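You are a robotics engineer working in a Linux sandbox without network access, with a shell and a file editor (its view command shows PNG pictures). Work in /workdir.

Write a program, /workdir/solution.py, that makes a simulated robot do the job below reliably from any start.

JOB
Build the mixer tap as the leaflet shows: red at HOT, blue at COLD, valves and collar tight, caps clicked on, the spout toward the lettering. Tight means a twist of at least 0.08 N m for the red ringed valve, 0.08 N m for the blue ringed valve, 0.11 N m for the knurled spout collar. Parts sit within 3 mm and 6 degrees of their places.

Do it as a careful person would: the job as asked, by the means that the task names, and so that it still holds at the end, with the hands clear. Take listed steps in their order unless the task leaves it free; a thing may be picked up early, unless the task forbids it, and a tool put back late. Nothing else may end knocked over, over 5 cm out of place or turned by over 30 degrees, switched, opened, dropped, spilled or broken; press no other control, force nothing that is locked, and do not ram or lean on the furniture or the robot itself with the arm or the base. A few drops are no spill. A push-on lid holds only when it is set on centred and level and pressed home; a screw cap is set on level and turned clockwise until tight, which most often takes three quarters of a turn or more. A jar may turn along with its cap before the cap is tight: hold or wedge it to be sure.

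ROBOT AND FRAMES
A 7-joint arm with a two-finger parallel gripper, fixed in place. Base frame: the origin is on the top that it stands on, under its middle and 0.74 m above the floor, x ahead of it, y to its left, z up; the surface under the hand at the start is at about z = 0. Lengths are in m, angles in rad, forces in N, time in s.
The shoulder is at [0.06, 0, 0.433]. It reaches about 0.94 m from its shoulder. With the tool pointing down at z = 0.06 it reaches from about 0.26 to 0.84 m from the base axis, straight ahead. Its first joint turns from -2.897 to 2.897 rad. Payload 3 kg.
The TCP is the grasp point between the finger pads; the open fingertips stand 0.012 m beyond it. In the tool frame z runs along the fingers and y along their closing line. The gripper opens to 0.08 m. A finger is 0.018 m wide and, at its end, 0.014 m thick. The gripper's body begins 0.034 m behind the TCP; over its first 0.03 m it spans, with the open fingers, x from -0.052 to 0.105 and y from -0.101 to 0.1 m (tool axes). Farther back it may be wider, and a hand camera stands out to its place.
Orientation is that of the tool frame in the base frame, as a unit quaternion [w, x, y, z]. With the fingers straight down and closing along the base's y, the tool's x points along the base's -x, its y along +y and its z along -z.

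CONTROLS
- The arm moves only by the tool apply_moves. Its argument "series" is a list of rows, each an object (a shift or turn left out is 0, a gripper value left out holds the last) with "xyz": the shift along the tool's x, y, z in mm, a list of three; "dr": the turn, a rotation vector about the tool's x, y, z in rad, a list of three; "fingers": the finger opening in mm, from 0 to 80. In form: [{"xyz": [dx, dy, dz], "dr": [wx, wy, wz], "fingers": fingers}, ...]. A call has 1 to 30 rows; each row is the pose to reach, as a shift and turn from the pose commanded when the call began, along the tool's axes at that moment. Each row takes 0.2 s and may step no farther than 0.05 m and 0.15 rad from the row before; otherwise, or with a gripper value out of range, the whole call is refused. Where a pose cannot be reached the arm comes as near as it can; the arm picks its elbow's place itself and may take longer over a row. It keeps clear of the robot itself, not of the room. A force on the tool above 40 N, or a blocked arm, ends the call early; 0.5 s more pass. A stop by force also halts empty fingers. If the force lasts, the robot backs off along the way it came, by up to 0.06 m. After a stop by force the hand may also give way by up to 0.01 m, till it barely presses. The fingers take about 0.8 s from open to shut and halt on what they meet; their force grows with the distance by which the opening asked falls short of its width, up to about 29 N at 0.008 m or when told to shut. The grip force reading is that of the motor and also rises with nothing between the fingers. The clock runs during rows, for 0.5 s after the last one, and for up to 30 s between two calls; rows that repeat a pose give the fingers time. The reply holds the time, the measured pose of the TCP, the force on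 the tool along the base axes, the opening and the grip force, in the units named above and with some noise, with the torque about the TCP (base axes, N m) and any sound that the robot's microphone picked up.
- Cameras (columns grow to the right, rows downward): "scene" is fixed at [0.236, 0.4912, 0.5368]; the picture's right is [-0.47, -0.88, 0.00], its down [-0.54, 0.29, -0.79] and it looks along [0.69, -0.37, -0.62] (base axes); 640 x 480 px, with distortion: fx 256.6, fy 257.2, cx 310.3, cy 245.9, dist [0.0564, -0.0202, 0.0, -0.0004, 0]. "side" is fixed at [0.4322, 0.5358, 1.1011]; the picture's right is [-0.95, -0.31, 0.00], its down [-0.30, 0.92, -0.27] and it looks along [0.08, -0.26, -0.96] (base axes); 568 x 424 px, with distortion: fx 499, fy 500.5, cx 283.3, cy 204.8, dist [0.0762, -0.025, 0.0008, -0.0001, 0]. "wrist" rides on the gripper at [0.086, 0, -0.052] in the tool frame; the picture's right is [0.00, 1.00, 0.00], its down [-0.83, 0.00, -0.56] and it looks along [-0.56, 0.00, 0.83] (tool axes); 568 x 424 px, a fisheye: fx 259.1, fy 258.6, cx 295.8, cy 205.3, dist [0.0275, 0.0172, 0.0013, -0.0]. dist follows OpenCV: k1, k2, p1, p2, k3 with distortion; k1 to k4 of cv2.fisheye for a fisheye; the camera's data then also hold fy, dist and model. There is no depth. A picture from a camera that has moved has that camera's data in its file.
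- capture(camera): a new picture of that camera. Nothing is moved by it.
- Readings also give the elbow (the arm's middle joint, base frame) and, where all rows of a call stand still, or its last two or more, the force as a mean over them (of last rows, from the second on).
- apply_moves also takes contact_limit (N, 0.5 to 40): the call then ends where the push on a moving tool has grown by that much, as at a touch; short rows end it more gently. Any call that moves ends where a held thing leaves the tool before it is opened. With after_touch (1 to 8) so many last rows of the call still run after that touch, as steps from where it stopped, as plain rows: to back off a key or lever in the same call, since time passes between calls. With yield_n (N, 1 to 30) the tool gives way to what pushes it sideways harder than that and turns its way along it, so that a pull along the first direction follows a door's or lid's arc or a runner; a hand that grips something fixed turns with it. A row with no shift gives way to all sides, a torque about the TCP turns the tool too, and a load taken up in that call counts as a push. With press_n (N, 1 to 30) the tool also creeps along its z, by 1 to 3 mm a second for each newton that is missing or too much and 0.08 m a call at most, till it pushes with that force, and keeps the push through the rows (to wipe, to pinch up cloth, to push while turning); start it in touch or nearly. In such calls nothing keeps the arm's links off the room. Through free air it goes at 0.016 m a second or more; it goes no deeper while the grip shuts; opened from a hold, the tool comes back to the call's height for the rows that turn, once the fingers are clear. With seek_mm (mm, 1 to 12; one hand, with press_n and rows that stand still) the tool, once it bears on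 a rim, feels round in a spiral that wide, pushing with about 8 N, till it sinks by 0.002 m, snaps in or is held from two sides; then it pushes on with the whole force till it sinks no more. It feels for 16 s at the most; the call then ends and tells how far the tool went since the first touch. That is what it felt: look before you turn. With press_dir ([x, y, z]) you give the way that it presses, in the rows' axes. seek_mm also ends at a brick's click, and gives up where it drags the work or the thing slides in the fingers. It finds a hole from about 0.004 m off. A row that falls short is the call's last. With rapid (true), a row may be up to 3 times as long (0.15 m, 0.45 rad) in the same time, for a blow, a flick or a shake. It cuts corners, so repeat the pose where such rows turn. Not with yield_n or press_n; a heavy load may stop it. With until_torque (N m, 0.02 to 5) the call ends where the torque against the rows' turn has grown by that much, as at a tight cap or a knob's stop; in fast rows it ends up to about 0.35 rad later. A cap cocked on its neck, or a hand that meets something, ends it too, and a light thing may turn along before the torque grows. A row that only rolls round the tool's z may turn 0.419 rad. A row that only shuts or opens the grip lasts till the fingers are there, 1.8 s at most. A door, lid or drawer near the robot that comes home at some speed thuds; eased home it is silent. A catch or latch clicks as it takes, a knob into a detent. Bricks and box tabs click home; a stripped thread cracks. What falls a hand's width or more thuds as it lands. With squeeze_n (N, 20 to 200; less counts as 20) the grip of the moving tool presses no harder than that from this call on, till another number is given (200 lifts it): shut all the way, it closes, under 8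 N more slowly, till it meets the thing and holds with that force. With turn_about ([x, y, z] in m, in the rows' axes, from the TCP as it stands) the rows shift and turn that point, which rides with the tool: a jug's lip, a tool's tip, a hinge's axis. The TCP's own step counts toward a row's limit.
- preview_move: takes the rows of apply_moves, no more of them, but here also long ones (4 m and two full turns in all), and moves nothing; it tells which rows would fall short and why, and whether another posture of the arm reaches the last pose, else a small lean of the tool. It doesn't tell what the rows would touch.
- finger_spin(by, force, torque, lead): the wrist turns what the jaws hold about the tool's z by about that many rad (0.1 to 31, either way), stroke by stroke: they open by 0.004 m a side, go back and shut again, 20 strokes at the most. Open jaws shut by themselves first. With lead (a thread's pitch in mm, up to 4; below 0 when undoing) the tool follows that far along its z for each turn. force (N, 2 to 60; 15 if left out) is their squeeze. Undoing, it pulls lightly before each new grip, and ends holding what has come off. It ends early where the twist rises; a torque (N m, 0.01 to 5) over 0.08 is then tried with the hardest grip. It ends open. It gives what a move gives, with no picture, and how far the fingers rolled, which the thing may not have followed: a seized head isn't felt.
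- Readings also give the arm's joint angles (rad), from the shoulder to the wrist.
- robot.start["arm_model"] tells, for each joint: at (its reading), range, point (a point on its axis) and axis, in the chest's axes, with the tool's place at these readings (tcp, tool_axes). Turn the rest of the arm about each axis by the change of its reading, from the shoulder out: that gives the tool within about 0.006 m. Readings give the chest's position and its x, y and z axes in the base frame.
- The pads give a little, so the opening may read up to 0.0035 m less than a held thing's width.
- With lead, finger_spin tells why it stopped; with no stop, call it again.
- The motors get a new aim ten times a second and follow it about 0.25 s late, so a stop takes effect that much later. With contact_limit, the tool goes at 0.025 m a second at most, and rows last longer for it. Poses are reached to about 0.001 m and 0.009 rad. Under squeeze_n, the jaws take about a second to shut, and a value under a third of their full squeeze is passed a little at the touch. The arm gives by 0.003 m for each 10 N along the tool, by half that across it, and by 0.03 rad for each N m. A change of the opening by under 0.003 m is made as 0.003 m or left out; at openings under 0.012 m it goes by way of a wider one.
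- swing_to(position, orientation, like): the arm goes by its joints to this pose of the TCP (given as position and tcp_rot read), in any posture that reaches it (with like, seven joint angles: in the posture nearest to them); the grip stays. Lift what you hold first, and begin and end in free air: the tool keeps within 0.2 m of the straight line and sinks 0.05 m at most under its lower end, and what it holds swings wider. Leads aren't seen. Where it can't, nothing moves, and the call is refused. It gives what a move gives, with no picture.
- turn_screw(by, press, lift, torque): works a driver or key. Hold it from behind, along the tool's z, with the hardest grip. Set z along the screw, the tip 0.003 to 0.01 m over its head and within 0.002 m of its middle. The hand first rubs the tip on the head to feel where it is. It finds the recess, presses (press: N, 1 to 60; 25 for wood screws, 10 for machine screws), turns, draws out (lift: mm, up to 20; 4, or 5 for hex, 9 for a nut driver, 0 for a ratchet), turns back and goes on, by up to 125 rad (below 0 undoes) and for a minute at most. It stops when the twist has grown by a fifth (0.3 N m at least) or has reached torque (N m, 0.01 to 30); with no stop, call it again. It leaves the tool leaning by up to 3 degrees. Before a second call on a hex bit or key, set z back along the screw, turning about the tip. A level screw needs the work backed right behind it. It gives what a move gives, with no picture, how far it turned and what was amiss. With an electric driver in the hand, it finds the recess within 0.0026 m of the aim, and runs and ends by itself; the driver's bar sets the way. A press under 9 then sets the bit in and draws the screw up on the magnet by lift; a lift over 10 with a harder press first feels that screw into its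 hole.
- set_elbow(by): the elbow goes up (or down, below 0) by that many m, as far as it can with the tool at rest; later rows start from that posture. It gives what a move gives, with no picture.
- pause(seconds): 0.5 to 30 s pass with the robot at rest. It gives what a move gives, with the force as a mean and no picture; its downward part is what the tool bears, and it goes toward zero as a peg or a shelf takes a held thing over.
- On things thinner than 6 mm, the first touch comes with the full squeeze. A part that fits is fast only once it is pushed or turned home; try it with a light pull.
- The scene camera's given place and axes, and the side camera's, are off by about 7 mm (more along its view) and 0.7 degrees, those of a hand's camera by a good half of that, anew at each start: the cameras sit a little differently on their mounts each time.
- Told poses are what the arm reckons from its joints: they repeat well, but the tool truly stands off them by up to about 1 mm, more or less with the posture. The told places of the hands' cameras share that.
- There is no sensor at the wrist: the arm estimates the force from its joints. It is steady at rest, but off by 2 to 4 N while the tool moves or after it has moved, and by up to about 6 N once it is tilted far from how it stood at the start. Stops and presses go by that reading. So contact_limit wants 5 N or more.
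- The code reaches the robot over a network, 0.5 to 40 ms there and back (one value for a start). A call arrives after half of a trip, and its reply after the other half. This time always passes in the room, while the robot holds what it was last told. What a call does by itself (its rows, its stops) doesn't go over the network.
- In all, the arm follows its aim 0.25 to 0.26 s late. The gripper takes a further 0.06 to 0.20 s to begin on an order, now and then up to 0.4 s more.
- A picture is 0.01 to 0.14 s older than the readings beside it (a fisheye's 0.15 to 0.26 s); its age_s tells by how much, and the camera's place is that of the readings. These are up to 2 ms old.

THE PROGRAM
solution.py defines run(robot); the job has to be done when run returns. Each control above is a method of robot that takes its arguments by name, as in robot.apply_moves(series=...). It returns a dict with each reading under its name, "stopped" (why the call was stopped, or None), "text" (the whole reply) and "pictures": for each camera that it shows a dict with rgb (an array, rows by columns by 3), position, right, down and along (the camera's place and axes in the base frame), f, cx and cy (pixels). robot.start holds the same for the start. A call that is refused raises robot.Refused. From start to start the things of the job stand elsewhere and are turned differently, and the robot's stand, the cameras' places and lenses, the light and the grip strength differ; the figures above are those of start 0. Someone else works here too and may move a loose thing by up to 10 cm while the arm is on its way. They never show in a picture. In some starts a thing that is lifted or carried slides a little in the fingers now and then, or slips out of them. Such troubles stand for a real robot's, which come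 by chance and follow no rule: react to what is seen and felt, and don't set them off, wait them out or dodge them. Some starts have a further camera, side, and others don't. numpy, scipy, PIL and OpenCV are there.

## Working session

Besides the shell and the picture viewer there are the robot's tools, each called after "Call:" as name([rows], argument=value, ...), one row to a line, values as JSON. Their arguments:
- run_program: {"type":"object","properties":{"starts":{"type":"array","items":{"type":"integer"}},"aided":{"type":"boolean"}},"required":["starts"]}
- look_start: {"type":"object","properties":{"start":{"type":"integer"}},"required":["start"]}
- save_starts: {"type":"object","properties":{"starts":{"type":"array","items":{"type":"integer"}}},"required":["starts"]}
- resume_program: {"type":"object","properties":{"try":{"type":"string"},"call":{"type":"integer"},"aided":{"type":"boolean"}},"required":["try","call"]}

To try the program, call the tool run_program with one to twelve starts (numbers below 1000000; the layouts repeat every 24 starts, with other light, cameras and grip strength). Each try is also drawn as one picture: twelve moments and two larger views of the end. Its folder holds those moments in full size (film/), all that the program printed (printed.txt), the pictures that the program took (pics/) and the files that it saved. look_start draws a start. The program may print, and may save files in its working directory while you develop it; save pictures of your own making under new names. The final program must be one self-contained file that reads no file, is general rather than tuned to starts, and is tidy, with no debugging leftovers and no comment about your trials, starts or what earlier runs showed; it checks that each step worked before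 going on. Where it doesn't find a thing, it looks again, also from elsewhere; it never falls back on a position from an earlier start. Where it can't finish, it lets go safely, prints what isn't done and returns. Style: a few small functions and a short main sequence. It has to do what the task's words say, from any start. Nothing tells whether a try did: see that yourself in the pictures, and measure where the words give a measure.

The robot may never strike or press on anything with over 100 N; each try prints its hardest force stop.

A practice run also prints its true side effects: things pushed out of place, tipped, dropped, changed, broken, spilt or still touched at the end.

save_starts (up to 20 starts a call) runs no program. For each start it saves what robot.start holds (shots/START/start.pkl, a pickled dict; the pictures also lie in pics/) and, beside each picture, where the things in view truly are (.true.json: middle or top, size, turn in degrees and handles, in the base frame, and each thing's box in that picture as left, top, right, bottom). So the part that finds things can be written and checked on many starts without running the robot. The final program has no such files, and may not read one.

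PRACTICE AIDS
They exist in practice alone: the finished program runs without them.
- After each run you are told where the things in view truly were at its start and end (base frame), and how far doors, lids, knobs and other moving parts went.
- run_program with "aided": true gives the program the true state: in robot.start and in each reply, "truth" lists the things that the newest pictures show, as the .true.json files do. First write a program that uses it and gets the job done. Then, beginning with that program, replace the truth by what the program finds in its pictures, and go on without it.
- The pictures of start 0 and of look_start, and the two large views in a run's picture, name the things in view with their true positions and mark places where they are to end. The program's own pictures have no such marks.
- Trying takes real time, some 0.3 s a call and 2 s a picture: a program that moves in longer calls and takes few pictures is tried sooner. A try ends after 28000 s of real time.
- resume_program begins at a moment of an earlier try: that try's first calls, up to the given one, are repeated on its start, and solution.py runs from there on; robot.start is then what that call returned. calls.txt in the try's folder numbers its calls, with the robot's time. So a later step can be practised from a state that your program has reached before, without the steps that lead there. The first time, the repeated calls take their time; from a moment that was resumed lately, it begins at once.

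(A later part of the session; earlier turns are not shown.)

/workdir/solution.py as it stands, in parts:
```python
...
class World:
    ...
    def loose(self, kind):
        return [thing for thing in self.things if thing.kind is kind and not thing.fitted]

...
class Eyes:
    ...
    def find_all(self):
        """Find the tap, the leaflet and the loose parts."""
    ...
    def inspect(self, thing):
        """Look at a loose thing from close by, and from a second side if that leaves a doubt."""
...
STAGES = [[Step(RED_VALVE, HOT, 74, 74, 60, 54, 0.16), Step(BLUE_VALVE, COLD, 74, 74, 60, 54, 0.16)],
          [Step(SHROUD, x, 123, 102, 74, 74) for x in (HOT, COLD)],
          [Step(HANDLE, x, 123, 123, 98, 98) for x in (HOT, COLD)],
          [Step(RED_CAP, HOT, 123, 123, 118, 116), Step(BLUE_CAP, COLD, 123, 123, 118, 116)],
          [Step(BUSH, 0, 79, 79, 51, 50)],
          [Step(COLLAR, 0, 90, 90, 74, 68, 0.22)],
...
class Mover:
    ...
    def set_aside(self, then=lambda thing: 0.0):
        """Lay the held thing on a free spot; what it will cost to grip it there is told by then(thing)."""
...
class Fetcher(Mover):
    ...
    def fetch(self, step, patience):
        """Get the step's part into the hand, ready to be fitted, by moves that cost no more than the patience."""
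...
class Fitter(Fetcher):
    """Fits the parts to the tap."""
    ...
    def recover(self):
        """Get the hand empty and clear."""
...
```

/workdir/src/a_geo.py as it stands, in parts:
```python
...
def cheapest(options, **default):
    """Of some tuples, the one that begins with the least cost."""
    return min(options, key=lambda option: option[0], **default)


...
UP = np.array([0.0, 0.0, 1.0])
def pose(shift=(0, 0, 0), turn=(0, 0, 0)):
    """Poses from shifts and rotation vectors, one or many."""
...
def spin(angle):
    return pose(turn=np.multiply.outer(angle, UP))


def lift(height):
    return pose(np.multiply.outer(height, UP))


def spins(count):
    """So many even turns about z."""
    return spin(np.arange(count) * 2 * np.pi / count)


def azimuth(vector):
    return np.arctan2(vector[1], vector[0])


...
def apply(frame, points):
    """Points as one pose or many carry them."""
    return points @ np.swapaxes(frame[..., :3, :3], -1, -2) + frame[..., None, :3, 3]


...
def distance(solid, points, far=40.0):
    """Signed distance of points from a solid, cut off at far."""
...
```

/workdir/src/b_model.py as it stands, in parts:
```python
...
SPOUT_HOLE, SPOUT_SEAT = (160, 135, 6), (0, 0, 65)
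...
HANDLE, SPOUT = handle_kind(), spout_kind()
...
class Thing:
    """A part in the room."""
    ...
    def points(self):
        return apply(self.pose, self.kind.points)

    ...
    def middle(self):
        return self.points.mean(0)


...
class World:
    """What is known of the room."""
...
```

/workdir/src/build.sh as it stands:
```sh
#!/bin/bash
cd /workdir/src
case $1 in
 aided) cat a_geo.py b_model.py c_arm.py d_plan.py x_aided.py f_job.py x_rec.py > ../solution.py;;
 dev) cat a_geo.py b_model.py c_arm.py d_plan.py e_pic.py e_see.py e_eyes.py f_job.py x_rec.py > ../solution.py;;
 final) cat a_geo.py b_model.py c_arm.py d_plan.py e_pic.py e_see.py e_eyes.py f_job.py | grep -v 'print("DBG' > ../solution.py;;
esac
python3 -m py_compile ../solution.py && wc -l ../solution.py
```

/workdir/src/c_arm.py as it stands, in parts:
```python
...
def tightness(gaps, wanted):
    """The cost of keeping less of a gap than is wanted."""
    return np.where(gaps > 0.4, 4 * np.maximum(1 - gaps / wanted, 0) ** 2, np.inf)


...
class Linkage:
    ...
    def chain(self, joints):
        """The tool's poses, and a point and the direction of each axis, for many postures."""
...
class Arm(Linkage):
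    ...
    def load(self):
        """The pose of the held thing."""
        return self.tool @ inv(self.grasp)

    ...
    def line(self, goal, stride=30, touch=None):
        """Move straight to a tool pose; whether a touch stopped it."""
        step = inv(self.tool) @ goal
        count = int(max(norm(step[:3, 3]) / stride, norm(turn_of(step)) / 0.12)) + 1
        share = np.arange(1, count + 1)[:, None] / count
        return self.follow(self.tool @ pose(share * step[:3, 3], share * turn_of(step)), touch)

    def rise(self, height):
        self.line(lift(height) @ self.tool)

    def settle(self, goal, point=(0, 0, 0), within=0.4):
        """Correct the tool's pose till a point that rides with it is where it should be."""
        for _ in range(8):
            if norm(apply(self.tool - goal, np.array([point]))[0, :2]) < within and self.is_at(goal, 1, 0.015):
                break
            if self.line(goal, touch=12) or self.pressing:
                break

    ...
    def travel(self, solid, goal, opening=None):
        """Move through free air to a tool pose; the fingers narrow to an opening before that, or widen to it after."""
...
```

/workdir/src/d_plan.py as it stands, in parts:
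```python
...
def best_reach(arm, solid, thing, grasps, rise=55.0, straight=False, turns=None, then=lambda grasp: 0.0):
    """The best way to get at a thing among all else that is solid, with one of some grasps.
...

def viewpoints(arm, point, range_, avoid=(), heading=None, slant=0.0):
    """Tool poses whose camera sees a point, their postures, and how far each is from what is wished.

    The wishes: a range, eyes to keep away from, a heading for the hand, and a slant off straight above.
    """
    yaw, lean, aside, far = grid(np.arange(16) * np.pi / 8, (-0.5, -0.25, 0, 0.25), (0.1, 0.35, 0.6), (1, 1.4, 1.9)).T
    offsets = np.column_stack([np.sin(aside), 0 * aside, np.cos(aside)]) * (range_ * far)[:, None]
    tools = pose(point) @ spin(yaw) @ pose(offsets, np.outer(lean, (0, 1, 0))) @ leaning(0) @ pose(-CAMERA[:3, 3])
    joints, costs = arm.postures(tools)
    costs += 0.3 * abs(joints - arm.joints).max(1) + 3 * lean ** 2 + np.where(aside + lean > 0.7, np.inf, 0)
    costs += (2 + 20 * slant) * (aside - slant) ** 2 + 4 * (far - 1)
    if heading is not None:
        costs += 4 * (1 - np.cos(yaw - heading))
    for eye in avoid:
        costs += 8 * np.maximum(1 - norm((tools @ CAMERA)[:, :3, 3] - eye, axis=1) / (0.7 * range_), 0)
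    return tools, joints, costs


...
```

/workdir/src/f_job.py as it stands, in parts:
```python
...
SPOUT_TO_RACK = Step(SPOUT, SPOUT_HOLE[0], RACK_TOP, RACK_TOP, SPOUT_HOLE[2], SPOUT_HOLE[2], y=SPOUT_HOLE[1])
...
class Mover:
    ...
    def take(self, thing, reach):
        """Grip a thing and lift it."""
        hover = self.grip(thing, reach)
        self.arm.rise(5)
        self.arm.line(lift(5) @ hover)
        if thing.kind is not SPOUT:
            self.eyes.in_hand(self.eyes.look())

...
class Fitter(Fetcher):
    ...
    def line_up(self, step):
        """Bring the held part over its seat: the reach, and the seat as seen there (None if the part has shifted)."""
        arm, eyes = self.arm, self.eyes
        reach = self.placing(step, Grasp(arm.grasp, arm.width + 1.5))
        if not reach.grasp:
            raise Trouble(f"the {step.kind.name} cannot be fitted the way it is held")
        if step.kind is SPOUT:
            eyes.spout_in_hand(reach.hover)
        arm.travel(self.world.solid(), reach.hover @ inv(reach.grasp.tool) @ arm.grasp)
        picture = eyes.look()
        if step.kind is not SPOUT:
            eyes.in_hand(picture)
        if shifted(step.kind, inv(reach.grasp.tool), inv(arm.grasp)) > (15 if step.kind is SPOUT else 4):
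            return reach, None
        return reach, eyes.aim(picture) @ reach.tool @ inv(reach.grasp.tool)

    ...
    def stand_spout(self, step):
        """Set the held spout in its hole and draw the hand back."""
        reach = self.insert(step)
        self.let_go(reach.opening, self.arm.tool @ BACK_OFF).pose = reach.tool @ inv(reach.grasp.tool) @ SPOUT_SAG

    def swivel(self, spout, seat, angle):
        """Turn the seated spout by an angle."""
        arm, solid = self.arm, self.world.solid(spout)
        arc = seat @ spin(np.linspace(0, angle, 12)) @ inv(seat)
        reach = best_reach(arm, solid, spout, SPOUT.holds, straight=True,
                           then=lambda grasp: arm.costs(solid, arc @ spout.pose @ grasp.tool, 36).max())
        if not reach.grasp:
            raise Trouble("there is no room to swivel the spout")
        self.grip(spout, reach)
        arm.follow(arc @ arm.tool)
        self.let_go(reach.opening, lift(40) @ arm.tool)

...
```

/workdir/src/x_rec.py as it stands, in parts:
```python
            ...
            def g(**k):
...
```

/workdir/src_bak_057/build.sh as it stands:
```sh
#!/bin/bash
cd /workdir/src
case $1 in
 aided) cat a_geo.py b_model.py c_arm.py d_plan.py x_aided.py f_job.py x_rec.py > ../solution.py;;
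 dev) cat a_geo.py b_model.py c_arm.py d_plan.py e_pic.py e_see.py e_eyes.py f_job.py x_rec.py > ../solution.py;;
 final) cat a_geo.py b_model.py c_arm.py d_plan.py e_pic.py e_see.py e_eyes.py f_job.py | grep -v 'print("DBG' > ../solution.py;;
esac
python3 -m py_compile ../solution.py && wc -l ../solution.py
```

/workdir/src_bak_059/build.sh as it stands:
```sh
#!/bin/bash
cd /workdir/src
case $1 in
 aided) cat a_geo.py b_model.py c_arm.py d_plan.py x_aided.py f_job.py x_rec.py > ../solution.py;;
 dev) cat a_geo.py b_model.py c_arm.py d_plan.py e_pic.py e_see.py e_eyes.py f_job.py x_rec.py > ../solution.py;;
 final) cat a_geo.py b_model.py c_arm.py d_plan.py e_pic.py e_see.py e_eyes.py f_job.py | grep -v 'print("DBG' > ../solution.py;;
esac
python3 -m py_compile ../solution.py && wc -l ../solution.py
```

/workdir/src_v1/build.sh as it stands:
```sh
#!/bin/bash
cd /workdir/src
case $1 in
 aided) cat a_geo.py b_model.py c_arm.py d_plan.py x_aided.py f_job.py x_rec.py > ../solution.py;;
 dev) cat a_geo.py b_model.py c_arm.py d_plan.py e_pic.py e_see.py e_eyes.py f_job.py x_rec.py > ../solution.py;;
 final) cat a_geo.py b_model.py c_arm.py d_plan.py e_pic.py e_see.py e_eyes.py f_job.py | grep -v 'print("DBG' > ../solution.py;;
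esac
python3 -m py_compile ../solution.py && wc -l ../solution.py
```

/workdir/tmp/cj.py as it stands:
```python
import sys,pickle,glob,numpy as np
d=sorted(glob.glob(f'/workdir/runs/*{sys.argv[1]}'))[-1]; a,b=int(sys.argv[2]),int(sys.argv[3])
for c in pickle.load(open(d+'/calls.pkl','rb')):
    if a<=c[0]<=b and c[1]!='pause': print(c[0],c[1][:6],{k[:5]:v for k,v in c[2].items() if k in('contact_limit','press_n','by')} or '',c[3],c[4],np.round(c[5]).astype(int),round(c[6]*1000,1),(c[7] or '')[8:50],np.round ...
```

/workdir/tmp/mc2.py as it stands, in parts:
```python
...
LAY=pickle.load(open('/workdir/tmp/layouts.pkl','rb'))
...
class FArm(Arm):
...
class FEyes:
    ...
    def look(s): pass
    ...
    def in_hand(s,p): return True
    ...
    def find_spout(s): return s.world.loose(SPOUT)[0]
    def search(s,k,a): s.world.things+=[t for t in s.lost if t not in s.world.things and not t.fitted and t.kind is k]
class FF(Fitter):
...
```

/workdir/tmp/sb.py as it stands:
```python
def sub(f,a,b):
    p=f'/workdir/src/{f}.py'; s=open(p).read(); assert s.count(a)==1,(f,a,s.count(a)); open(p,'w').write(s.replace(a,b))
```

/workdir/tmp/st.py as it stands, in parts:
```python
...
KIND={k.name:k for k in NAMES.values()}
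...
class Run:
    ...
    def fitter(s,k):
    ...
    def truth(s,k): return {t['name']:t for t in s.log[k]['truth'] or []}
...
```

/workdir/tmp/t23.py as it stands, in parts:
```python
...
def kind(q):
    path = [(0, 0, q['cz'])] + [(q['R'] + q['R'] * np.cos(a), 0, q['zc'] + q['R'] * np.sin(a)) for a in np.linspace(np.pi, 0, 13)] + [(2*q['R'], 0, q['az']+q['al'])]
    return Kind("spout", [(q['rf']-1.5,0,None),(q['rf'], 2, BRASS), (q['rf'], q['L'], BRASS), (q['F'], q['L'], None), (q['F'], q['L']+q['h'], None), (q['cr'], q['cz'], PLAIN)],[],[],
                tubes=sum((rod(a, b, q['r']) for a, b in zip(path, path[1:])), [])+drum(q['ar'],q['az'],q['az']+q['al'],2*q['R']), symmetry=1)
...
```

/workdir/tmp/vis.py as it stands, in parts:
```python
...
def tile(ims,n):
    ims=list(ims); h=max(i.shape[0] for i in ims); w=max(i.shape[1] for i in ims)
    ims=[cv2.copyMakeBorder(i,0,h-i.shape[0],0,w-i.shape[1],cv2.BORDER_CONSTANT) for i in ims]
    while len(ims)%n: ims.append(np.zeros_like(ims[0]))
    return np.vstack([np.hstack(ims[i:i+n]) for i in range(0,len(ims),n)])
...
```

```bash
cd /workdir; grep -A22 "== collar" runs/061_start184/log.txt | cut -c1-150 | head -30; echo; grep -A24 "== shroud at HOT" runs/061_start192/log.txt | cut -c1-150| head -34; cd tmp; cat > t62.py <<'EOF'
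from st import *
R=Run('061_start184'); F=R.fitter(len(R.log)-2); a=F.arm
m=pickle.load(open(R.dir+'/start.pkl','rb'))['arm_model']
print(np.round(m['range'],3)); 
T,P,A=a.chain(np.zeros((1,7))); print(np.round(P[0]),np.round(A[0],2),np.round(T[0],2))
EOF
python3 t62.py
```

```text
DBG == collar 695.4
[78]DBG found collar 0.72 [842. 250.  16.] 0
DBG plan 1.6 inf
[79]DBG refit collar 0.73 [0.2 0.1 0. ]
DBG grip collar 0.0 42 cost 1.6 tilt 25 [ 0.1  1.5  0.4  0.8 -0.8  0.4 -2.7]
Trying again: the fingers did not get round the collar
DBG == collar 718.8
[80]DBG gone collar [844. 255.  16.] 0.01
DBG new collar [867. 340.  16.] 0.73
DBG found collar 0.01 [844. 255.  16.] 0
[81][82]DBG found collar 0.7 [867. 340.  16.] 0
DBG plan inf inf
DBG slide plan inf
Trying again: there is no room to grip the collar
DBG == collar 737.3
[83][84]DBG found collar 0.7 [867. 340.  16.] 0
DBG plan inf inf
DBG slide plan inf
Trying again: there is no room to grip the collar
DBG == collar 751.0
DBG search glance collar
[85]DBG new collar [867. 340.  16.] 0.6
[86][87]DBG found collar 0.71 [867. 340.  16.] 0
DBG plan inf inf
DBG slide plan inf
Trying again: there is no room to grip the collar
DBG == collar 768.5
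[88][89]DBG found collar 0.71 [867. 340.  16.] 0
DBG plan inf inf
DBG slide plan inf

DBG == shroud at HOT 412.7
[33]DBG gone shroud [817. 308.  16.] 0.02
DBG new shroud [841. 402.  16.] 0.7
DBG found shroud 0.02 [817. 308.  16.] 0
[34]DBG found shroud 0.85 [840. 402.  16.] 0
DBG plan inf inf
DBG slide plan inf
Trying again: there is no room to grip the shroud
DBG == shroud at COLD 432.5
[35][36]DBG found shroud 0.78 [316. 303.  16.] 0
DBG plan 2.0 inf
[37]DBG refit shroud 0.77 [ 0.2 -0.1  0. ]
DBG grip shroud 38.9 40 cost 2.0 tilt 0 [ 0.9  0.7  0.   2.5  0.1 -0.1  0.5]
[38]DBG hand 0.63 [ 0.1 -0.3 -0.4] [-0.2 -0.2 -0. ]
[39]DBG hand 0.68 [-0.   0.1 -0.3] [ 0.1  0.1 -0. ]
DBG aim [ 0.6 -0.4  0.2]
DBG foot [ 0.6  0.2 -0. ] tilt 0 [ 0.4  0.6 -0.1  2.4  0.1  0.2 -0.1]
[40]DBG hand 0.64 [ 0.5 -0.1  0.1] [-0.3  0.6  0. ]
[41]DBG aim [ 0.5 -0.5  0.2]
DBG height 0.5 0.67
DBG == shroud at HOT 480.6
[42][43]DBG found shroud 0.87 [840. 402.  16.] 0
DBG plan inf inf
DBG slide plan inf
Trying again: there is no room to grip the shroud
DBG == shroud at HOT 504.6
[44][45]DBG found shroud 0.87 [840. 402.  16.] 0
DBG plan inf inf
DBG slide plan inf
Trying again: there is no room to grip the shroud
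DBG == shroud at HOT 520.9
[46][47]DBG found shroud 0.87 [840. 402.  16.] 0
DBG plan inf inf
[48][49]DBG refit red cap 0.8 [-0.4  0.2  0. ]
[[-2.862  2.862]
 [-1.728  1.728]
 [-2.862  2.862]
 [ 0.105  3.037]
 [-2.862  2.862]
 [-0.576  3.124]
 [-3.648  2.077]]
[[  60.    0.  433.]
 [  60.    0.  433.]
 [  60.   -0.  749.]
 [ 142.   -0.  749.]
 [  60.    0. 1133.]
 [  60.    0. 1133.]
 [ -28.    0. 1240.]] [[ 0.  0.  1.]
 [-0.  1.  0.]
 [-0. -0.  1.]
 [-0.  1. -0.]
 [-0.  0.  1.]
 [-0.  1. -0.]
 [-0.  0.  1.]] [[ 1.00000e+00 -0.00000e+00 -0.00000e+00 -2.81000e+01]
 [ 0.00000e+00  1.00000e+00  0.00000e+00  1.00000e-02]
 [ 0.00000e+00 -0.00000e+00  1.00000e+00  1.33997e+03]
 [ 0.00000e+00  0.00000e+00  0.00000e+00  1.00000e+00]]
```

```bash
cd /workdir/tmp; cat > t63.py <<'EOF'
import pickle,glob,numpy as np
from numpy.linalg import norm
n=0; out=[]; r0=[]
for d in sorted(glob.glob('/workdir/runs/0[2-6]*')):
    try: log=pickle.load(open(d+'/log.pkl','rb')); calls=pickle.load(open(d+'/calls.pkl','rb'))
    except Exception: continue
    if len(log)<40 or not isinstance(log[0],dict) or not log[0].get('truth'): continue
    n+=1; C=np.array([[c[0],*c[4]] for c in calls]); last={}; first=[]
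    for k,l in enumerate(log):
        for t in l['truth'] or []:
            if 'leaflet' in t['name'] or 'swan' in t['name']: continue
            p=1000*np.array(t['centre']); key=t['name']
            if k<12 and all(norm(p-q)>3 for q in first): first.append(p)
            L=last.setdefault(key,[])
            near=[e for e in L if norm(e[0]-p)<3]
            if near: near[0][1]=l['call']; continue
            for e in L:
                if 15<norm(e[0]-p)<110 and abs(e[0][2]-p[2])<1 and p[2]<25 and not e[2] and k>12:
                    seg=C[(C[:,0]>=e[1])&(C[:,0]<=l['call'])][:,1:]
                    if len(seg) and norm(seg-p,axis=1).min()>25 and not any(norm(1000*np.array(u['centre'])-e[0])<3 for u in l['truth']):
                        out.append((d.split('/')[-1],key.split()[-1],e[0],p)); e[2]=True
            L.append([p,l['call'],False])
    r0.append(max(norm(p[:2]) for p in first))
print(n,'runs',len(out),'jumps; start max base r',np.round(np.sort(r0)[-12:]))
out.sort(key=lambda o:-norm(o[3][:2]-[60,0]))
for d,k,a,b in out[:26]: print(d,k,np.round(a[:2]),np.round(b[:2]),'jump',round(norm(a-b)),'shoulder',round(norm(a[:2]-[60,0])),'->',round(norm(b[:2]-[60,0])),'base',round(norm(a[:2])),'->',round(norm(b[:2])))
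print(np.round(np.percentile([norm(a-b) for _,_,a,b in out],[0,10,50,90,100])))
import collections; print(collections.Counter(k for _,k,_,_ in out))
pickle.dump(out,open('jumps.pkl','wb'))
EOF
python3 t63.py
```

```text
112 runs 66 jumps; start max base r [888. 888. 888. 888. 888. 890. 890. 890. 899. 899. 899. 899.]
061_start192 shroud [819. 310.] [840. 402.] jump 94 shoulder 820 -> 877 base 876 -> 931
061_start184 collar [843. 251.] [867. 340.] jump 92 shoulder 822 -> 876 base 880 -> 931
051_start135 cap [811. 361.] [782. 450.] jump 94 shoulder 833 -> 851 base 888 -> 902
057_start158 handle [537. 676.] [610. 618.] jump 93 shoulder 827 -> 827 base 863 -> 868
057_start165 shroud [831. 299.] [772. 387.] jump 106 shoulder 827 -> 810 base 883 -> 864
057_start165 shroud [817. 312.] [772. 387.] jump 87 shoulder 819 -> 810 base 875 -> 864
057_start154 collar [857. 200.] [863. 109.] jump 91 shoulder 822 -> 810 base 880 -> 870
045_start106 collar [857. 200.] [857. 112.] jump 88 shoulder 822 -> 805 base 880 -> 864
059_start178 collar [857. 200.] [838. 136.] jump 67 shoulder 822 -> 790 base 880 -> 849
059_start178 collar [860. 200.] [838. 136.] jump 68 shoulder 825 -> 790 base 883 -> 849
059_start178 collar [863. 200.] [838. 136.] jump 69 shoulder 828 -> 790 base 886 -> 849
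045_start119 cap [716. 357.] [784. 291.] jump 95 shoulder 747 -> 780 base 800 -> 836
042_start93 valve [740. 103.] [810. 159.] jump 90 shoulder 688 -> 767 base 747 -> 825
050_start122 cap [778. 400.] [699. 350.] jump 93 shoulder 822 -> 729 base 875 -> 782
056_start142 shroud [654. 334.] [711. 326.] jump 58 shoulder 681 -> 728 base 734 -> 782
050_start124 valve [698. 402.] [655. 418.] jump 46 shoulder 754 -> 727 base 805 -> 777
056_start148 collar [825.   2.] [783. -18.] jump 47 shoulder 765 -> 723 base 825 -> 783
050_start126 handle [728. 254.] [738. 231.] jump 25 shoulder 715 -> 716 base 771 -> 773
057_start153 valve [755.  35.] [754.   5.] jump 30 shoulder 696 -> 694 base 756 -> 754
045_start98 valve [705. -39.] [713. -23.] jump 18 shoulder 646 -> 653 base 706 -> 713
056_start146 valve [705. -39.] [712. -24.] jump 17 shoulder 646 -> 652 base 706 -> 712
050_start122 valve [705. -39.] [711. -25.] jump 15 shoulder 646 -> 651 base 706 -> 711
057_start153 valve [691. -32.] [691. -49.] jump 17 shoulder 632 -> 633 base 692 -> 693
046_start118 valve [638. -68.] [690. -46.] jump 56 shoulder 582 -> 632 base 642 -> 692
046_start108 cap [630. 127.] [622. 200.] jump 73 shoulder 584 -> 597 base 643 -> 653
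046_start118 valve [630.  51.] [649.  67.] jump 25 shoulder 572 -> 593 base 632 -> 652
[ 15.  23.  58.  95. 106.]
Counter({'valve': 23, 'shroud': 17, 'handle': 9, 'collar': 8, 'cap': 6, 'bush': 3})
```

```bash
cd /workdir; cp -r src src_bak_061; cd tmp; cat > e62.py <<'EOF'
from sb import sub
sub('d_plan','''def viewpoints(arm,''','''def best_rake(arm, solid, thing, grasp):
    """The best way to draw a thing nearer with the foot of the held spout: the cost, the first tool pose and the move."""
    tilts = np.tile(np.arange(-0.6, 0.61, 0.15), 16)
    slants = spins(16).repeat(9, axis=0) @ pose(turn=np.outer(tilts, (1, 0, 0)))
    options = []
    for turn in (0, -0.4, 0.4, -0.8, 0.8):
        way = spin(azimuth(arm.shoulder - thing.middle) + turn)[:3, 0]
        behind = ((thing.middle - thing.points) @ way).max() + thing.middle[2] + 16
        spouts, path = pose(thing.middle * [1, 1, 0] - behind * way + 9 * UP) @ slants, pose(np.outer([0, 40, 80], way))
        costs = 8 * tilts ** 2 + 2 * abs(turn) + tightness(distance(solid, apply(path[1:], thing.points)).min(), 10)
        costs += np.max([arm.costs(solid, step @ spouts @ grasp, 22) for step in (lift(50), *path)], axis=0)
        costs += tightness(distance(solid, apply(path[:, None] @ spouts, SPOUT.points[::3])).min((0, 2)), 10)
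        options.append((costs.min(), spouts[costs.argmin()] @ grasp, path[-1]))
        if costs.min() < 5:
            break
    return cheapest(options)


def viewpoints(arm,''')
sub('f_job','''    def swivel(self, spout, seat, angle):''','''    def rake(self, thing):
        """Draw a thing nearer with the foot of the spout, and put that back in the rack; whether there was a way."""
        arm, world, spout = self.arm, self.world, self.eyes.find_spout()
        solid = world.solid(thing, spout)
        reach = best_reach(arm, world.solid(spout), spout, SPOUT.grasps, straight=True,
                           then=lambda grasp: best_rake(arm, solid, thing, grasp.tool)[0])
        if not reach.grasp:
            return False
        self.take(spout, reach)
        cost, tool, move = best_rake(arm, solid, thing, reach.grasp.tool)
        arm.travel(world.solid(), lift(50) @ tool)
        self.eyes.in_hand(self.eyes.look())
        tool = pose((tool @ (inv(reach.grasp.tool) - inv(arm.grasp)))[:3, 3]) @ tool
        print("DBG rake", round(reach.cost, 1), round(cost, 1), np.round((tool @ inv(arm.grasp))[:3, 2:].T, 2).tolist(), np.round(arm.joints, 2))
        arm.settle(tool, inv(arm.grasp)[:3, 3], within=0.7)
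        arm.line(move @ arm.tool, stride=4, touch=9)
        thing.pose = pose(0.75 * move[:3, 3]) @ thing.pose
        arm.rise(50)
        self.stand_spout(SPOUT_TO_RACK)
        return True

    def make_room(self, step, thing, cost):
        """If nothing else gets the fingers round a thing, rake it out."""
        return super().make_room(step, thing, cost) or cost > 20 and thing.kind is not SPOUT and self.rake(thing)

    def swivel(self, spout, seat, angle):''')
EOF
python3 e62.py; ../src/build.sh dev
cat > k1.py <<'EOF'
"""rake planning feasibility for far parts"""
from mc2 import *
for s in range(int(sys.argv[1]),int(sys.argv[2])):
    rng=np.random.default_rng(s)
    F=FF.__new__(FF); F.arm=a=FArm(types.SimpleNamespace(start=pickle.load(open(f'/workdir/shots/{s}/start.pkl','rb')))); F.world=w=World(); F.eyes=FEyes(F.arm,w); F.seated={}
    w.tap,w.leaflet,T=LAY[s]; sp=Thing(SPOUT,w.tap@pose(SPOUT_HOLE)); w.things=[sp]+[Thing(KIND[n],p) for n,p in T if 'valve' not in n and n!='spout']
    t=max(w.things[1:],key=lambda t:norm(t.middle[:2]-[60,0])); r0=norm(t.middle[:2]-[60,0]); out=[]; p0=t.pose
    u=(t.middle-a.shoulder)*[1,1,0]; u/=norm(u)
    for r in (875,900,930):
        t.pose=pose((r-r0)*u)@p0; t0=time.time(); solid=w.solid(t,sp)
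        reach=best_reach(a,w.solid(sp),sp,SPOUT.grasps,straight=True,then=lambda g:best_rake(a,solid,t,g.tool)[0])
        if reach.grasp:
            c,tool,mv=best_rake(a,solid,t,reach.grasp.tool); S=tool@inv(reach.grasp.tool)
            out.append(f'{r}: {reach.cost:.1f}/{c:.1f} lean{np.degrees(np.arctan2(reach.grasp.tool[0,2],-reach.grasp.tool[2,2])):.0f} z{reach.grasp.tool[2,3]:.0f} tilt{np.degrees(np.arccos(min(1,S[2,2]))):.0f} {time.time()-t0:.0f}s')
        else: out.append(f'{r}: NONE {time.time()-t0:.0f}s')
    print(s,t.kind.name,round(r0),' | '.join(out),flush=True)
EOF
python3 k1.py 0 12 > /tmp/k1a & python3 k1.py 12 24 > /tmp/k1b; wait; cat /tmp/k1a /tmp/k1b
```

```text
2185 ../solution.py
0 shroud 820 875: 1.8/0.8 lean-18 z191 tilt17 1s | 900: 2.6/1.7 lean-18 z191 tilt26 2s | 930: 3.9/3.0 lean-18 z191 tilt34 2s
1 collar 797 875: 1.6/0.9 lean-18 z191 tilt17 2s | 900: 2.0/1.9 lean0 z189 tilt26 4s | 930: 3.1/3.0 lean0 z189 tilt34 4s
2 red cap 822 875: 1.7/0.9 lean-18 z191 tilt17 1s | 900: 1.9/1.1 lean-18 z191 tilt17 1s | 930: 2.7/1.9 lean-18 z191 tilt26 2s
3 shroud 761 875: 1.7/0.8 lean-18 z191 tilt17 1s | 900: 2.1/1.7 lean-10 z190 tilt26 1s | 930: 3.4/3.0 lean-10 z190 tilt34 3s
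4 blue cap 808 875: 2.1/1.7 lean10 z190 tilt26 1s | 900: 2.1/1.7 lean10 z190 tilt26 1s | 930: 3.3/3.0 lean10 z190 tilt34 1s
5 blue cap 763 875: 1.2/0.8 lean-10 z190 tilt17 1s | 900: 1.8/1.7 lean0 z189 tilt26 2s | 930: 2.4/2.1 lean-10 z190 tilt26 2s
6 bush 847 875: 1.6/1.1 lean-10 z190 tilt17 1s | 900: 2.2/1.7 lean-10 z190 tilt26 1s | 930: 3.4/3.0 lean-10 z190 tilt34 1s
7 bush 834 875: 1.7/0.9 lean-18 z191 tilt17 2s | 900: 2.2/1.8 lean-10 z190 tilt26 1s | 930: 3.4/3.0 lean-10 z190 tilt34 2s
8 shroud 765 875: 1.6/0.9 lean-18 z191 tilt17 2s | 900: 2.0/1.9 lean0 z189 tilt26 2s | 930: 3.1/3.0 lean0 z189 tilt34 2s
9 shroud 759 875: NONE 34s | 900: NONE 32s | 930: NONE 27s
10 collar 822 875: 1.9/1.7 lean0 z189 tilt26 1s | 900: 2.1/1.9 lean0 z189 tilt26 1s | 930: 3.2/3.0 lean0 z189 tilt34 1s
11 bush 780 875: 1.7/1.2 lean-10 z190 tilt17 1s | 900: 2.1/1.7 lean0 z189 tilt26 1s | 930: 3.4/2.9 lean0 z189 tilt34 1s
12 shroud 709 875: 1.5/0.8 lean-18 z191 tilt17 2s | 900: 2.0/1.7 lean-10 z190 tilt26 3s | 930: 3.1/3.0 lean0 z189 tilt34 2s
13 handle 687 875: 1.7/0.9 lean-18 z191 tilt17 1s | 900: 2.1/1.7 lean-10 z190 tilt26 2s | 930: 3.4/3.0 lean-10 z190 tilt34 3s
14 handle 827 875: 1.9/1.7 lean0 z189 tilt26 2s | 900: 2.0/1.9 lean0 z189 tilt26 2s | 930: 3.2/3.0 lean0 z189 tilt34 3s
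15 red cap 833 875: 1.8/0.9 lean-18 z191 tilt17 2s | 900: 2.1/1.1 lean-18 z191 tilt17 1s | 930: 2.9/1.9 lean-18 z191 tilt26 2s
16 collar 822 875: 1.6/0.9 lean-18 z191 tilt17 3s | 900: 2.1/1.8 lean-10 z190 tilt26 2s | 930: 3.1/3.0 lean0 z189 tilt34 2s
17 collar 769 875: 1.9/1.7 lean0 z189 tilt26 1s | 900: 2.1/1.9 lean0 z189 tilt26 1s | 930: 3.2/3.0 lean0 z189 tilt34 1s
18 red cap 814 875: 1.7/0.8 lean-18 z191 tilt17 1s | 900: 2.0/1.1 lean-18 z191 tilt17 1s | 930: 2.6/1.8 lean-18 z191 tilt26 2s
19 shroud 821 875: 1.8/0.9 lean-18 z191 tilt17 2s | 900: 2.1/1.8 lean-10 z190 tilt26 1s | 930: 4.1/3.8 lean-10 z190 tilt34 4s
20 collar 740 875: 1.5/0.8 lean-18 z191 tilt17 2s | 900: 2.0/1.7 lean-10 z190 tilt26 2s | 930: 3.2/3.0 lean0 z189 tilt34 2s
21 shroud 827 875: 2.9/2.0 lean-18 z191 tilt17 2s | 900: 2.6/1.7 lean-18 z191 tilt26 2s | 930: 3.9/3.0 lean-18 z191 tilt34 2s
22 handle 709 875: 3.8/2.9 lean-18 z191 tilt17 2s | 900: 4.9/4.4 lean-10 z190 tilt26 2s | 930: 4.3/3.8 lean-10 z190 tilt34 4s
23 shroud 787 875: 2.1/1.7 lean10 z190 tilt26 1s | 900: 2.6/2.2 lean10 z190 tilt26 2s | 930: 3.4/3.0 lean10 z190 tilt34 2s
```

```bash
cd /workdir/tmp; cat res.py; python3 - <<'EOF'
from mc2 import *
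s=9; tap,leaf,T=LAY[s]
for n,p in T: print(n,np.round((inv(tap)@p)[:2,3]),round(norm(p[:2,3]-[60,0])))
print(np.round(tap[:2]),np.round((inv(tap)@leaf)[:2]))
EOF
```

```text
"""res.py RUN K [code]: build a solution.py that goes on from capture K of RUN"""
import sys,pickle,base64,glob,os,numpy as np
run,k=sys.argv[1],int(sys.argv[2]); code=sys.argv[3] if len(sys.argv)>3 else ''
if os.path.exists(code): code=open(code).read()
d=sorted(glob.glob(f'/workdir/runs/*{run}'))[-1]; s=int(d.split('start')[-1])
log=pickle.load(open(d+'/log.pkl','rb')); st=log[k]['state']
start=pickle.load(open(d+'/start.pkl' if os.path.exists(d+'/start.pkl') else f'/workdir/shots/{s%24}/start.pkl','rb'))
keep={a:start[a] for a in('arm_model','chest position','chest axes')}
def plain(o):
    if isinstance(o,np.ndarray): return o.tolist()
    if isinstance(o,np.generic): return o.item()
    if isinstance(o,dict): return {a:plain(b) for a,b in o.items()}
    if isinstance(o,(list,tuple)): return [plain(b) for b in o]
    return o
src=''.join(open(f'/workdir/src/{n}.py').read() for n in 'a_geo b_model c_arm d_plan e_pic e_see e_eyes f_job'.split())
src+=f'''
def run(robot):
    st,keep={plain(st)!r},{plain(keep)!r}
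    robot.start={{**robot.start,**robot.pause(seconds=0.5),**keep,'pictures':robot.capture(camera='wrist')['pictures']}}
    KIND={{k.name:k for k in globals().values() if isinstance(k,Kind)}}
    F=Fitter(robot); a,w,E=F.arm,F.world,F.eyes; A=np.array
    E.mount,E.green,w.tap,w.leaflet=A(st['mount']),A(st['green']),A(st['tap']),A(st['leaflet'])
    w.things=[Thing(KIND[n],A(p),f,sc) for n,p,f,sc in st['things']]
    if st['held']: a.grasp=A(st['grasp']); a.held=Thing(KIND[st['held']],a.load); a.held_width=a.width
    STEP={{str(s):s for g in STAGES for s in g}}
    done=lambda s:any(t.fitted and t.kind is s.kind and abs((inv(w.tap)@t.pose)[0,3]-s.x)<20 for t in w.things)
    stages=[[s for s in g if not done(s)] for g in STAGES]
    def go(n=9):
        for g in [g for g in stages if g][:n]: F.build(g)
'''+''.join('    '+l+'\n' for l in (code or 'go()').splitlines())
open('/workdir/solution.py','w').write(src+open('/workdir/src/x_rec.py').read())
print(d.split('/')[-1],'call',log[k]['call']+log[0].get('base',0),log[k]['tag'])
shroud [-134.  197.] 759
handle [ -47. -257.] 507
shroud [  28. -139.] 453
handle [ 222. -110.] 290
bush [-166.  -93.] 652
spout [162. 136.] 508
red valve [-86. 208.] 730
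red cap [-203.   46.] 737
blue valve [ 67. 178.] 600
blue cap [211. -36.] 345
collar [252.  40.] 378
[[ -1.   1.   0. 580.]
 [ -1.  -1.   0. 130.]] [[  1.   0.   0. -82.]
 [ -0.   1.   0. 252.]]
```

```bash
cd /workdir/tmp; python3 res.py 061_start184 81
```

```text
061_start184 call 416 ['look', 'look_at', 'inspect', 'find', 'fetch']
```

Call:
resume_program(try="061_start184", call=416, aided=true)

```text
start 184: the program ran to its end; ended at 1016 s after 147 calls; force stops 0; side effects: none; picture: runs/062_start184/film.png
truly, at the start (base frame, m): valve shroud middle [0.223, 0.404, 0.012], turned -21.0 degrees; cross handle middle [0.179, 0.239, 0.009], turned 44.0 degrees; valve shroud middle [0.667, 0.052, 0.012], turned 69.0 degrees; cross handle middle [0.451, 0.113, 0.009], turned 42.0 degrees; spout bush middle [0.313, 0.173, 0.02], turned -40.0 degrees; swan neck spout middle [0.666, 0.405, 0.106], turned 90.0 degrees; red ringed valve middle [0.409, 0.45, 0.011], turned -106.0 degrees; red handle cap middle [0.234, 0.346, 0.007], turned -77.0 degrees; blue ringed valve middle [0.501, 0.486, 0.011], turned -52.0 degrees; blue handle cap middle [0.691, 0.34, 0.007], turned -37.0 degrees; knurled spout collar middle [0.843, 0.251, 0.014], turned 88.0 degrees
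truly, at the end (base frame, m): valve shroud middle [0.359, 0.27, 0.086], turned -61.0 degrees; cross handle middle [0.36, 0.27, 0.107], turned -2.0 degrees; valve shroud middle [0.541, 0.27, 0.086], turned 114.0 degrees; cross handle middle [0.54, 0.27, 0.107], turned 93.0 degrees; spout bush middle [0.45, 0.27, 0.071], turned -58.0 degrees; swan neck spout middle [0.45, 0.209, 0.162], turned -1.0 degrees; red ringed valve middle [0.36, 0.27, 0.089], turned 15.0 degrees; red handle cap middle [0.36, 0.27, 0.123], turned -77.0 degrees; blue ringed valve middle [0.54, 0.27, 0.089], turned -117.0 degrees; blue handle cap middle [0.54, 0.27, 0.123], turned -7.0 degrees; knurled spout collar middle [0.45, 0.27, 0.082], turned 148.0 degrees
Trying again: there is no room to grip the collar
Trying again: there is no room to grip the collar | cpu 23
```

```bash
cd /workdir; cut -c1-170 runs/062_start184/log.txt | head -50; cd tmp; cat > t64.py <<'EOF'
from st import *
R=Run(sys.argv[1]); ims=[]
for k,l in enumerate(R.log):
    if 'rake' in l['tag'] or 'stand_spout' in l['tag'] or 'spout_in_hand' in l['tag']:
        T=R.truth(k); st=l['state']
        print(k,l['tag'][1:4],[(n.split()[-1],np.round(1000*np.array(t['centre'])).tolist(),t['tilt']) for n,t in T.items() if 'swan' in n or norm(t['centre'][:2])>.8 and 'leaf' not in n])
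        if st and st['held']:
            im=vis.load(R.files[k])['rgb'].copy(); cv2.putText(im,str(k),(5,20),0,.7,(255,255,0),2); ims.append(im)
cv2.imwrite('a.png',np.hstack(ims[:3])[...,::-1])
EOF
python3 t64.py 062_start184; python3 cj.py 062_start184 20 62
```

```text
[0]DBG == collar 728.4
[1]DBG found collar 0.68 [867. 340.  16.] 0
DBG plan inf inf
DBG slide plan inf
Trying again: there is no room to grip the collar
DBG == collar 736.4
[2][3]DBG found collar 0.7 [867. 340.  16.] 0
DBG plan inf inf
DBG slide plan inf
Trying again: there is no room to grip the collar
DBG == collar 748.2
[4][5]DBG found collar 0.72 [867. 340.  16.] 0
DBG plan inf inf
DBG slide plan inf
[6][7]DBG spout 0.56 [np.float64(0.57), np.float64(0.48)] [655. 406. 132.] [ 2.7  0.1 -1.6]
[8]DBG refit spout 0.56 [ 0.1 -0.2  0.4]
DBG grip spout 20.8 22 cost 1.5 tilt 19 [0.5 1.  0.1 1.1 0.  1.3 0.5]
[9]DBG hand 0.38 [ 0.2 -0.6  0. ] [0.2 0.1 0. ]
DBG rake 1.5 0.9 [[-0.12, -0.27, 0.96], [915.71, 360.61, 9.0]] [ 0.16  1.14  0.4   0.95 -0.53  0.7  -2.1 ]
[10]DBG hand 0.6 [ 3.6 -1.3  0.4] [0.4 1.1 0. ]
[11]DBG aim [ 0.4 -0.4  0.3]
DBG foot [-0.1 -0.3 -0.9] tilt 17 [0.5 1.  0.1 1.2 0.1 1.3 0.5]
[12][13]DBG found collar 0.74 [812. 330.  16.] 0
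DBG plan 4.5 inf
[14]DBG refit collar 0.72 [0.2 0.  0. ]
DBG grip collar 40.8 42 cost 4.5 tilt 25 [ 0.2  1.6  0.4  0.7 -0.1  0.6 -0.8]
[15]DBG hand 0.7 [ 0.3 -0.2 -0.2] [ 0.2  0.5 -0.1]
DBG elbow 131 31
[16]DBG hand 0.67 [-0.1  0.7 -0.1] [ 0.2 -0.1 -0.1]
DBG aim [ 0.4 -0.1  0.3]
DBG foot [-0.3  0.2  0.2] tilt 25 [ 0.1  0.6  0.4  2.3  0.4  0.4 -2.3]
[17]DBG hand 0.62 [ 0.3 -0.  -0.2] [-0.2  0.1  0.1]
[18]DBG aim [-0.2 -0.1  0.8]
DBG spin 10.996 5 None 71.1 [ 0.8  0.5 -0.1  2.4  0.2  0.2  0.4]
DBG spin 7.784 5 the twist at the wrist rose to the torque asked for 67.5 [ 0.5  0.5  0.   2.4 -0.1  0.2 -0. ]
[19]DBG aim [-0.5  0.4  0.5]
DBG height 0.0 0.66
DBG == spout 966.7
[20][21]DBG spout 0.58 [np.float64(0.56), np.float64(0.54)] [656. 405. 132.] [-4.  -0.5  1.2]
DBG swivel -90.2 [-135.1  157.2  -58.8] [-1.9  2.5 90.2]
[22]DBG refit spout 0.58 [-0.3  0.   0.7]
DBG grip spout 20.8 22 cost 0.8 tilt 12 [0.6 0.9 0.  1.2 0.1 1.2 0.5]
[23]DBG hand 0.72 [-2.2 -0.7  0. ] [ 0.2 -0.6  0. ]
[24]DBG aim [-0.2  0.1 -0.2]
DBG foot [ 0.5 -0.3 -0. ] tilt 11 [ 0.6  0.  -0.   2.6  0.4  0.4  1.8]
[25][26]DBG spout 0.59 [np.float64(0.54), np.float64(0.55)] [450. 219. 189.] [-0.1 -0.9 -0. ]
DBG swivel 0.8 [-1.7  0.6  0.5] [ 0.1  4.6 -0.8]
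DBG end [('shroud', 0, -61.0, 74), ('handle', 0, -2.0, 98), ('shroud', 0, 114.0, 74), ('handle', 0, 93.0, 98), ('bush', 1, -58.0, 51), ('spout', 5, -1.0, 56), ('valve', 0
6 ['look_at', 'find_spout', 'rake'] [('spout', [666.0, 405.0, 106.0], 1), ('collar', [867.0, 340.0, 14.0], 0)]
7 ['look_at', 'find_spout', 'rake'] [('spout', [666.0, 405.0, 106.0], 1), ('collar', [867.0, 340.0, 14.0], 0)]
9 ['rake', 'make_room', 'fetch'] [('spout', [854.0, 352.0, 154.0], 16), ('collar', [867.0, 340.0, 14.0], 0)]
10 ['spout_in_hand', 'line_up', 'insert'] [('spout', [703.0, 325.0, 159.0], 1), ('collar', [812.0, 330.0, 14.0], 0)]
11 ['line_up', 'insert', 'stand_spout'] [('spout', [663.0, 406.0, 159.0], 1), ('collar', [812.0, 330.0, 14.0], 0)]
23 ['spout_in_hand', 'line_up', 'insert'] [('spout', [449.0, 96.0, 219.0], 1)]
24 ['line_up', 'insert', 'stand_spout'] [('spout', [450.0, 216.0, 218.0], 0)]
22 apply_  4 [829.  323.2 227.9] [ 0  2 -2] 80.0  [ 0.1  1.2  0.6  0.9 -0.7  0.9 -2.9] pass_through<travel
25 apply_  12 [595.  406.1 291.9] [1 0 0] 80.0  [ 0.1  0.6  0.7  1.7 -0.5  1.  -2.2] pass_through<travel
28 apply_  12 [692.8 324.5 328.5] [-1  0  1] 80.0  [ 0.1  0.6  0.4  1.5 -0.3  1.1 -1.3] pass_through<travel
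31 apply_  2 [692.7 324.6 328.5] [-1  0  0] 38.2  [ 0.1  0.6  0.4  1.5 -0.3  1.1 -1.3] fingers<travel<approach
32 apply_  20 [651.6 405.7 250.4] [ 0  0 -1] 38.2  [0.5 0.9 0.2 1.1 0.1 1.4 0.6] pass_through<travel
35 apply_ {'conta': 12} 1 [650.7 405.7 250.6] [1 2 0] 38.2  [0.5 0.9 0.2 1.1 0.1 1.4 0.6] line<settle
36 apply_ {'conta': 9} 2 [651.1 405.1 196.8] [-1  0  0] 38.2  [0.5 1.  0.1 1.1 0.  1.3 0.5] line<close_on
37 apply_  2 [651.1 405.1 196.9] [0 0 0] 20.8  [0.5 1.  0.1 1.1 0.  1.3 0.5] fingers<close_on<grip
38 apply_  1 [651.3 404.7 200.3] [-1  0 -3] 20.8  [0.5 1.  0.1 1.1 0.  1.4 0.5] line<rise
39 apply_  2 [651.2 406.2 256.6] [-1  0 -2] 20.8  [0.5 0.9 0.2 1.  0.  1.4 0.6] line<take
40 apply_  30 [859.6 324.  254.2] [ 0  0 -3] 20.8  [ 0.2  1.1  0.4  1.  -0.5  0.7 -2.1] pass_through<travel
41 apply_  1 [859.  322.  241.6] [-1  2 -2] 20.8  [ 0.2  1.1  0.4  0.9 -0.5  0.7 -2.1] pass_through<travel
44 apply_ {'conta': 12} 2 [858.5 323.1 192.8] [ 0  0 -5] 20.8  [ 0.2  1.2  0.4  0.9 -0.5  0.6 -2.1] line<settle
45 apply_ {'conta': 9} 20 [785.5 291.9 192.5] [ 1  0 -2] 20.8  [ 0.1  0.9  0.4  1.5 -0.7  0.4 -1.9] line<rake
46 apply_  2 [784.8 292.4 242. ] [ 0  1 -2] 20.8  [ 0.   0.8  0.4  1.5 -0.6  0.5 -1.9] line<rise
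47 apply_  30 [687.3 325.5 259.5] [ 2  0 -3] 20.8  [0.4 0.9 0.1 1.1 0.1 1.4 0.4] pass_through<travel
48 apply_  1 [687.6 325.4 249.8] [-1  1 -2] 20.8  [0.4 0.9 0.1 1.1 0.1 1.4 0.4] pass_through<travel
51 apply_  4 [646.  405.5 249.4] [-1  1 -3] 20.8  [0.5 0.9 0.1 1.1 0.1 1.4 0.5] pass_through<travel
54 apply_ {'conta': 12} 1 [648.2 404.9 233. ] [-2  0 -2] 20.8  [0.5 0.9 0.1 1.2 0.1 1.3 0.5] line<settle
55 apply_ {'conta': 12} 1 [648.2 405.  232.5] [ 0  0 -1] 20.8  [0.5 0.9 0.1 1.2 0.1 1.3 0.5] line<settle
56 apply_ {'conta': 12} 1 [648.2 405.  232.1] [ 0  1 -3] 20.8  [0.5 0.9 0.1 1.1 0.1 1.3 0.6] line<settle
57 apply_ {'conta': 12} 1 [646.9 405.7 232.1] [ 1  2 -3] 20.8  [0.5 0.9 0.1 1.2 0.1 1.3 0.5] line<settle
58 apply_ {'conta': 12} 1 [647.7 404.3 232.8] [ 0  1 -3] 20.8  [0.5 0.9 0.1 1.2 0.1 1.3 0.5] line<settle
59 apply_ {'conta': 6} 13 [647.3 404.2 197.4] [ 0  1 -2] 20.8 in row 13: the force on the tool changed b [0.5 1.  0.1 1.2 0.1 1.3 0.5] line<lower
60 apply_ {'conta': 6} 2 [647.5 404.3 197.4] [ 0  1 -3] 20.8 in row 2: the force on the tool changed by [0.5 1.  0.1 1.2 0.1 1.3 0.5] line<lower
61 apply_  2 [647.5 404.3 197.5] [1 1 0] 38.7  [0.5 1.  0.1 1.2 0.1 1.3 0.5] fingers<let_go<stand_spout
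62 apply_  2 [657.6 404.1 229.3] [-1  1 -2] 38.7  [0.5 1.  0.1 1.1 0.1 1.4 0.5] line<let_go
```

View /workdir/tmp/a.png

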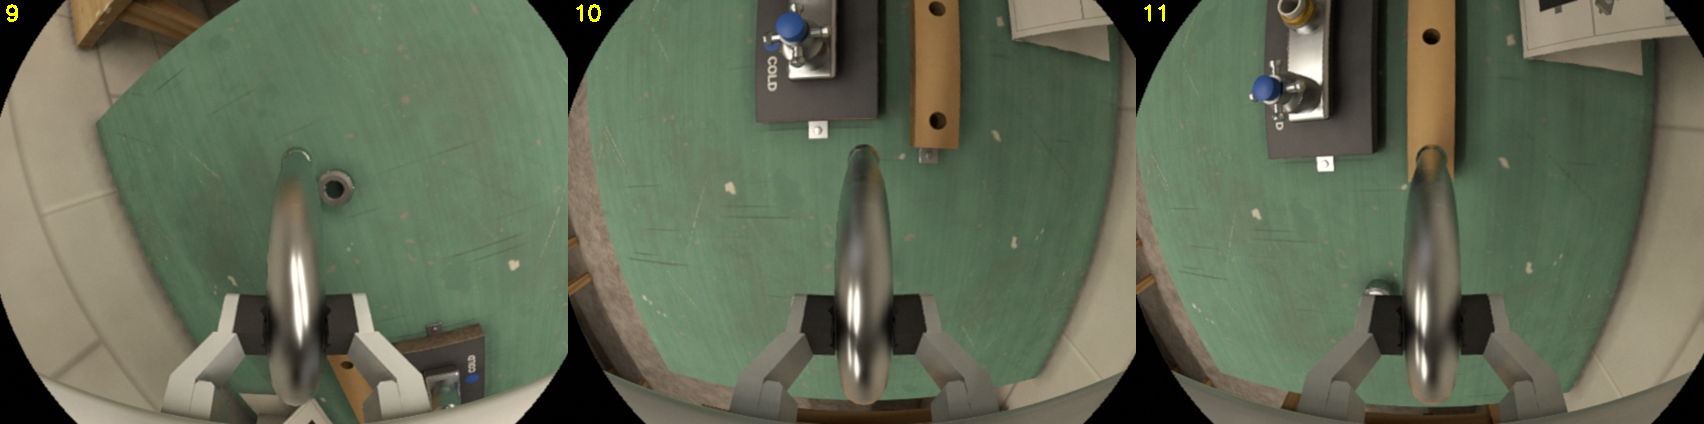

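```bash
cd /workdir; cat > tmp/mk_rake.py <<'EOF'
import re
src=''.join(open(f'/workdir/src/{n}.py').read() for n in 'a_geo b_model c_arm d_plan e_pic e_see e_eyes f_job'.split())
fn=re.search(r'def best_rake.*?\n\n\n',src,re.S)[0].replace('def best_rake','def out_rake').replace('arm.shoulder - thing.middle','thing.middle - arm.shoulder').replace('[0, 40, 80]','[0, 40, LEN[0]]')
src+='\n\nLEN=[80]\n'+fn+'''
def run(robot):
    global best_rake
    F=Fitter(robot); a,w,E=F.arm,F.world,F.eyes
    E.find_all(); R=lambda t:norm((t.middle-a.shoulder)[:2])
    t=max((t for t in w.things if t.kind not in VALVES and t.kind is not SPOUT),key=R); kind=t.kind
    step=[s for g in STAGES for s in g if s.kind is kind][0]
    goal=880+50*np.random.default_rng(int(1000*a.joints.sum())%1000).random()
    keep=best_rake; best_rake=out_rake
    for _ in range(4):
        for _ in range(2):
            t=max(w.loose(kind),key=R); E.inspect(t)
            if t in w.things: break
        print('OUT',kind.name,round(R(t)),'goal',round(goal))
        if R(t)>goal-15: break
        LEN[0]=min(85,goal-R(t)+22)
        try: F.rake(t)
        except Trouble as e: print('out trouble',e); F.recover()
    best_rake=keep
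    for o in w.loose(kind):
        if o is not t: o.fitted=True
    for k in range(3):
        try: F.fetch(step,40); F.set_aside(); print('FETCHED',k); break
        except Trouble as e: print('fetch trouble',e); F.recover()
'''
open('/workdir/solution.py','w').write(src+open('/workdir/src/x_rec.py').read())
EOF
python3 tmp/mk_rake.py; python3 -m py_compile solution.py
```

```text
(no output)
```

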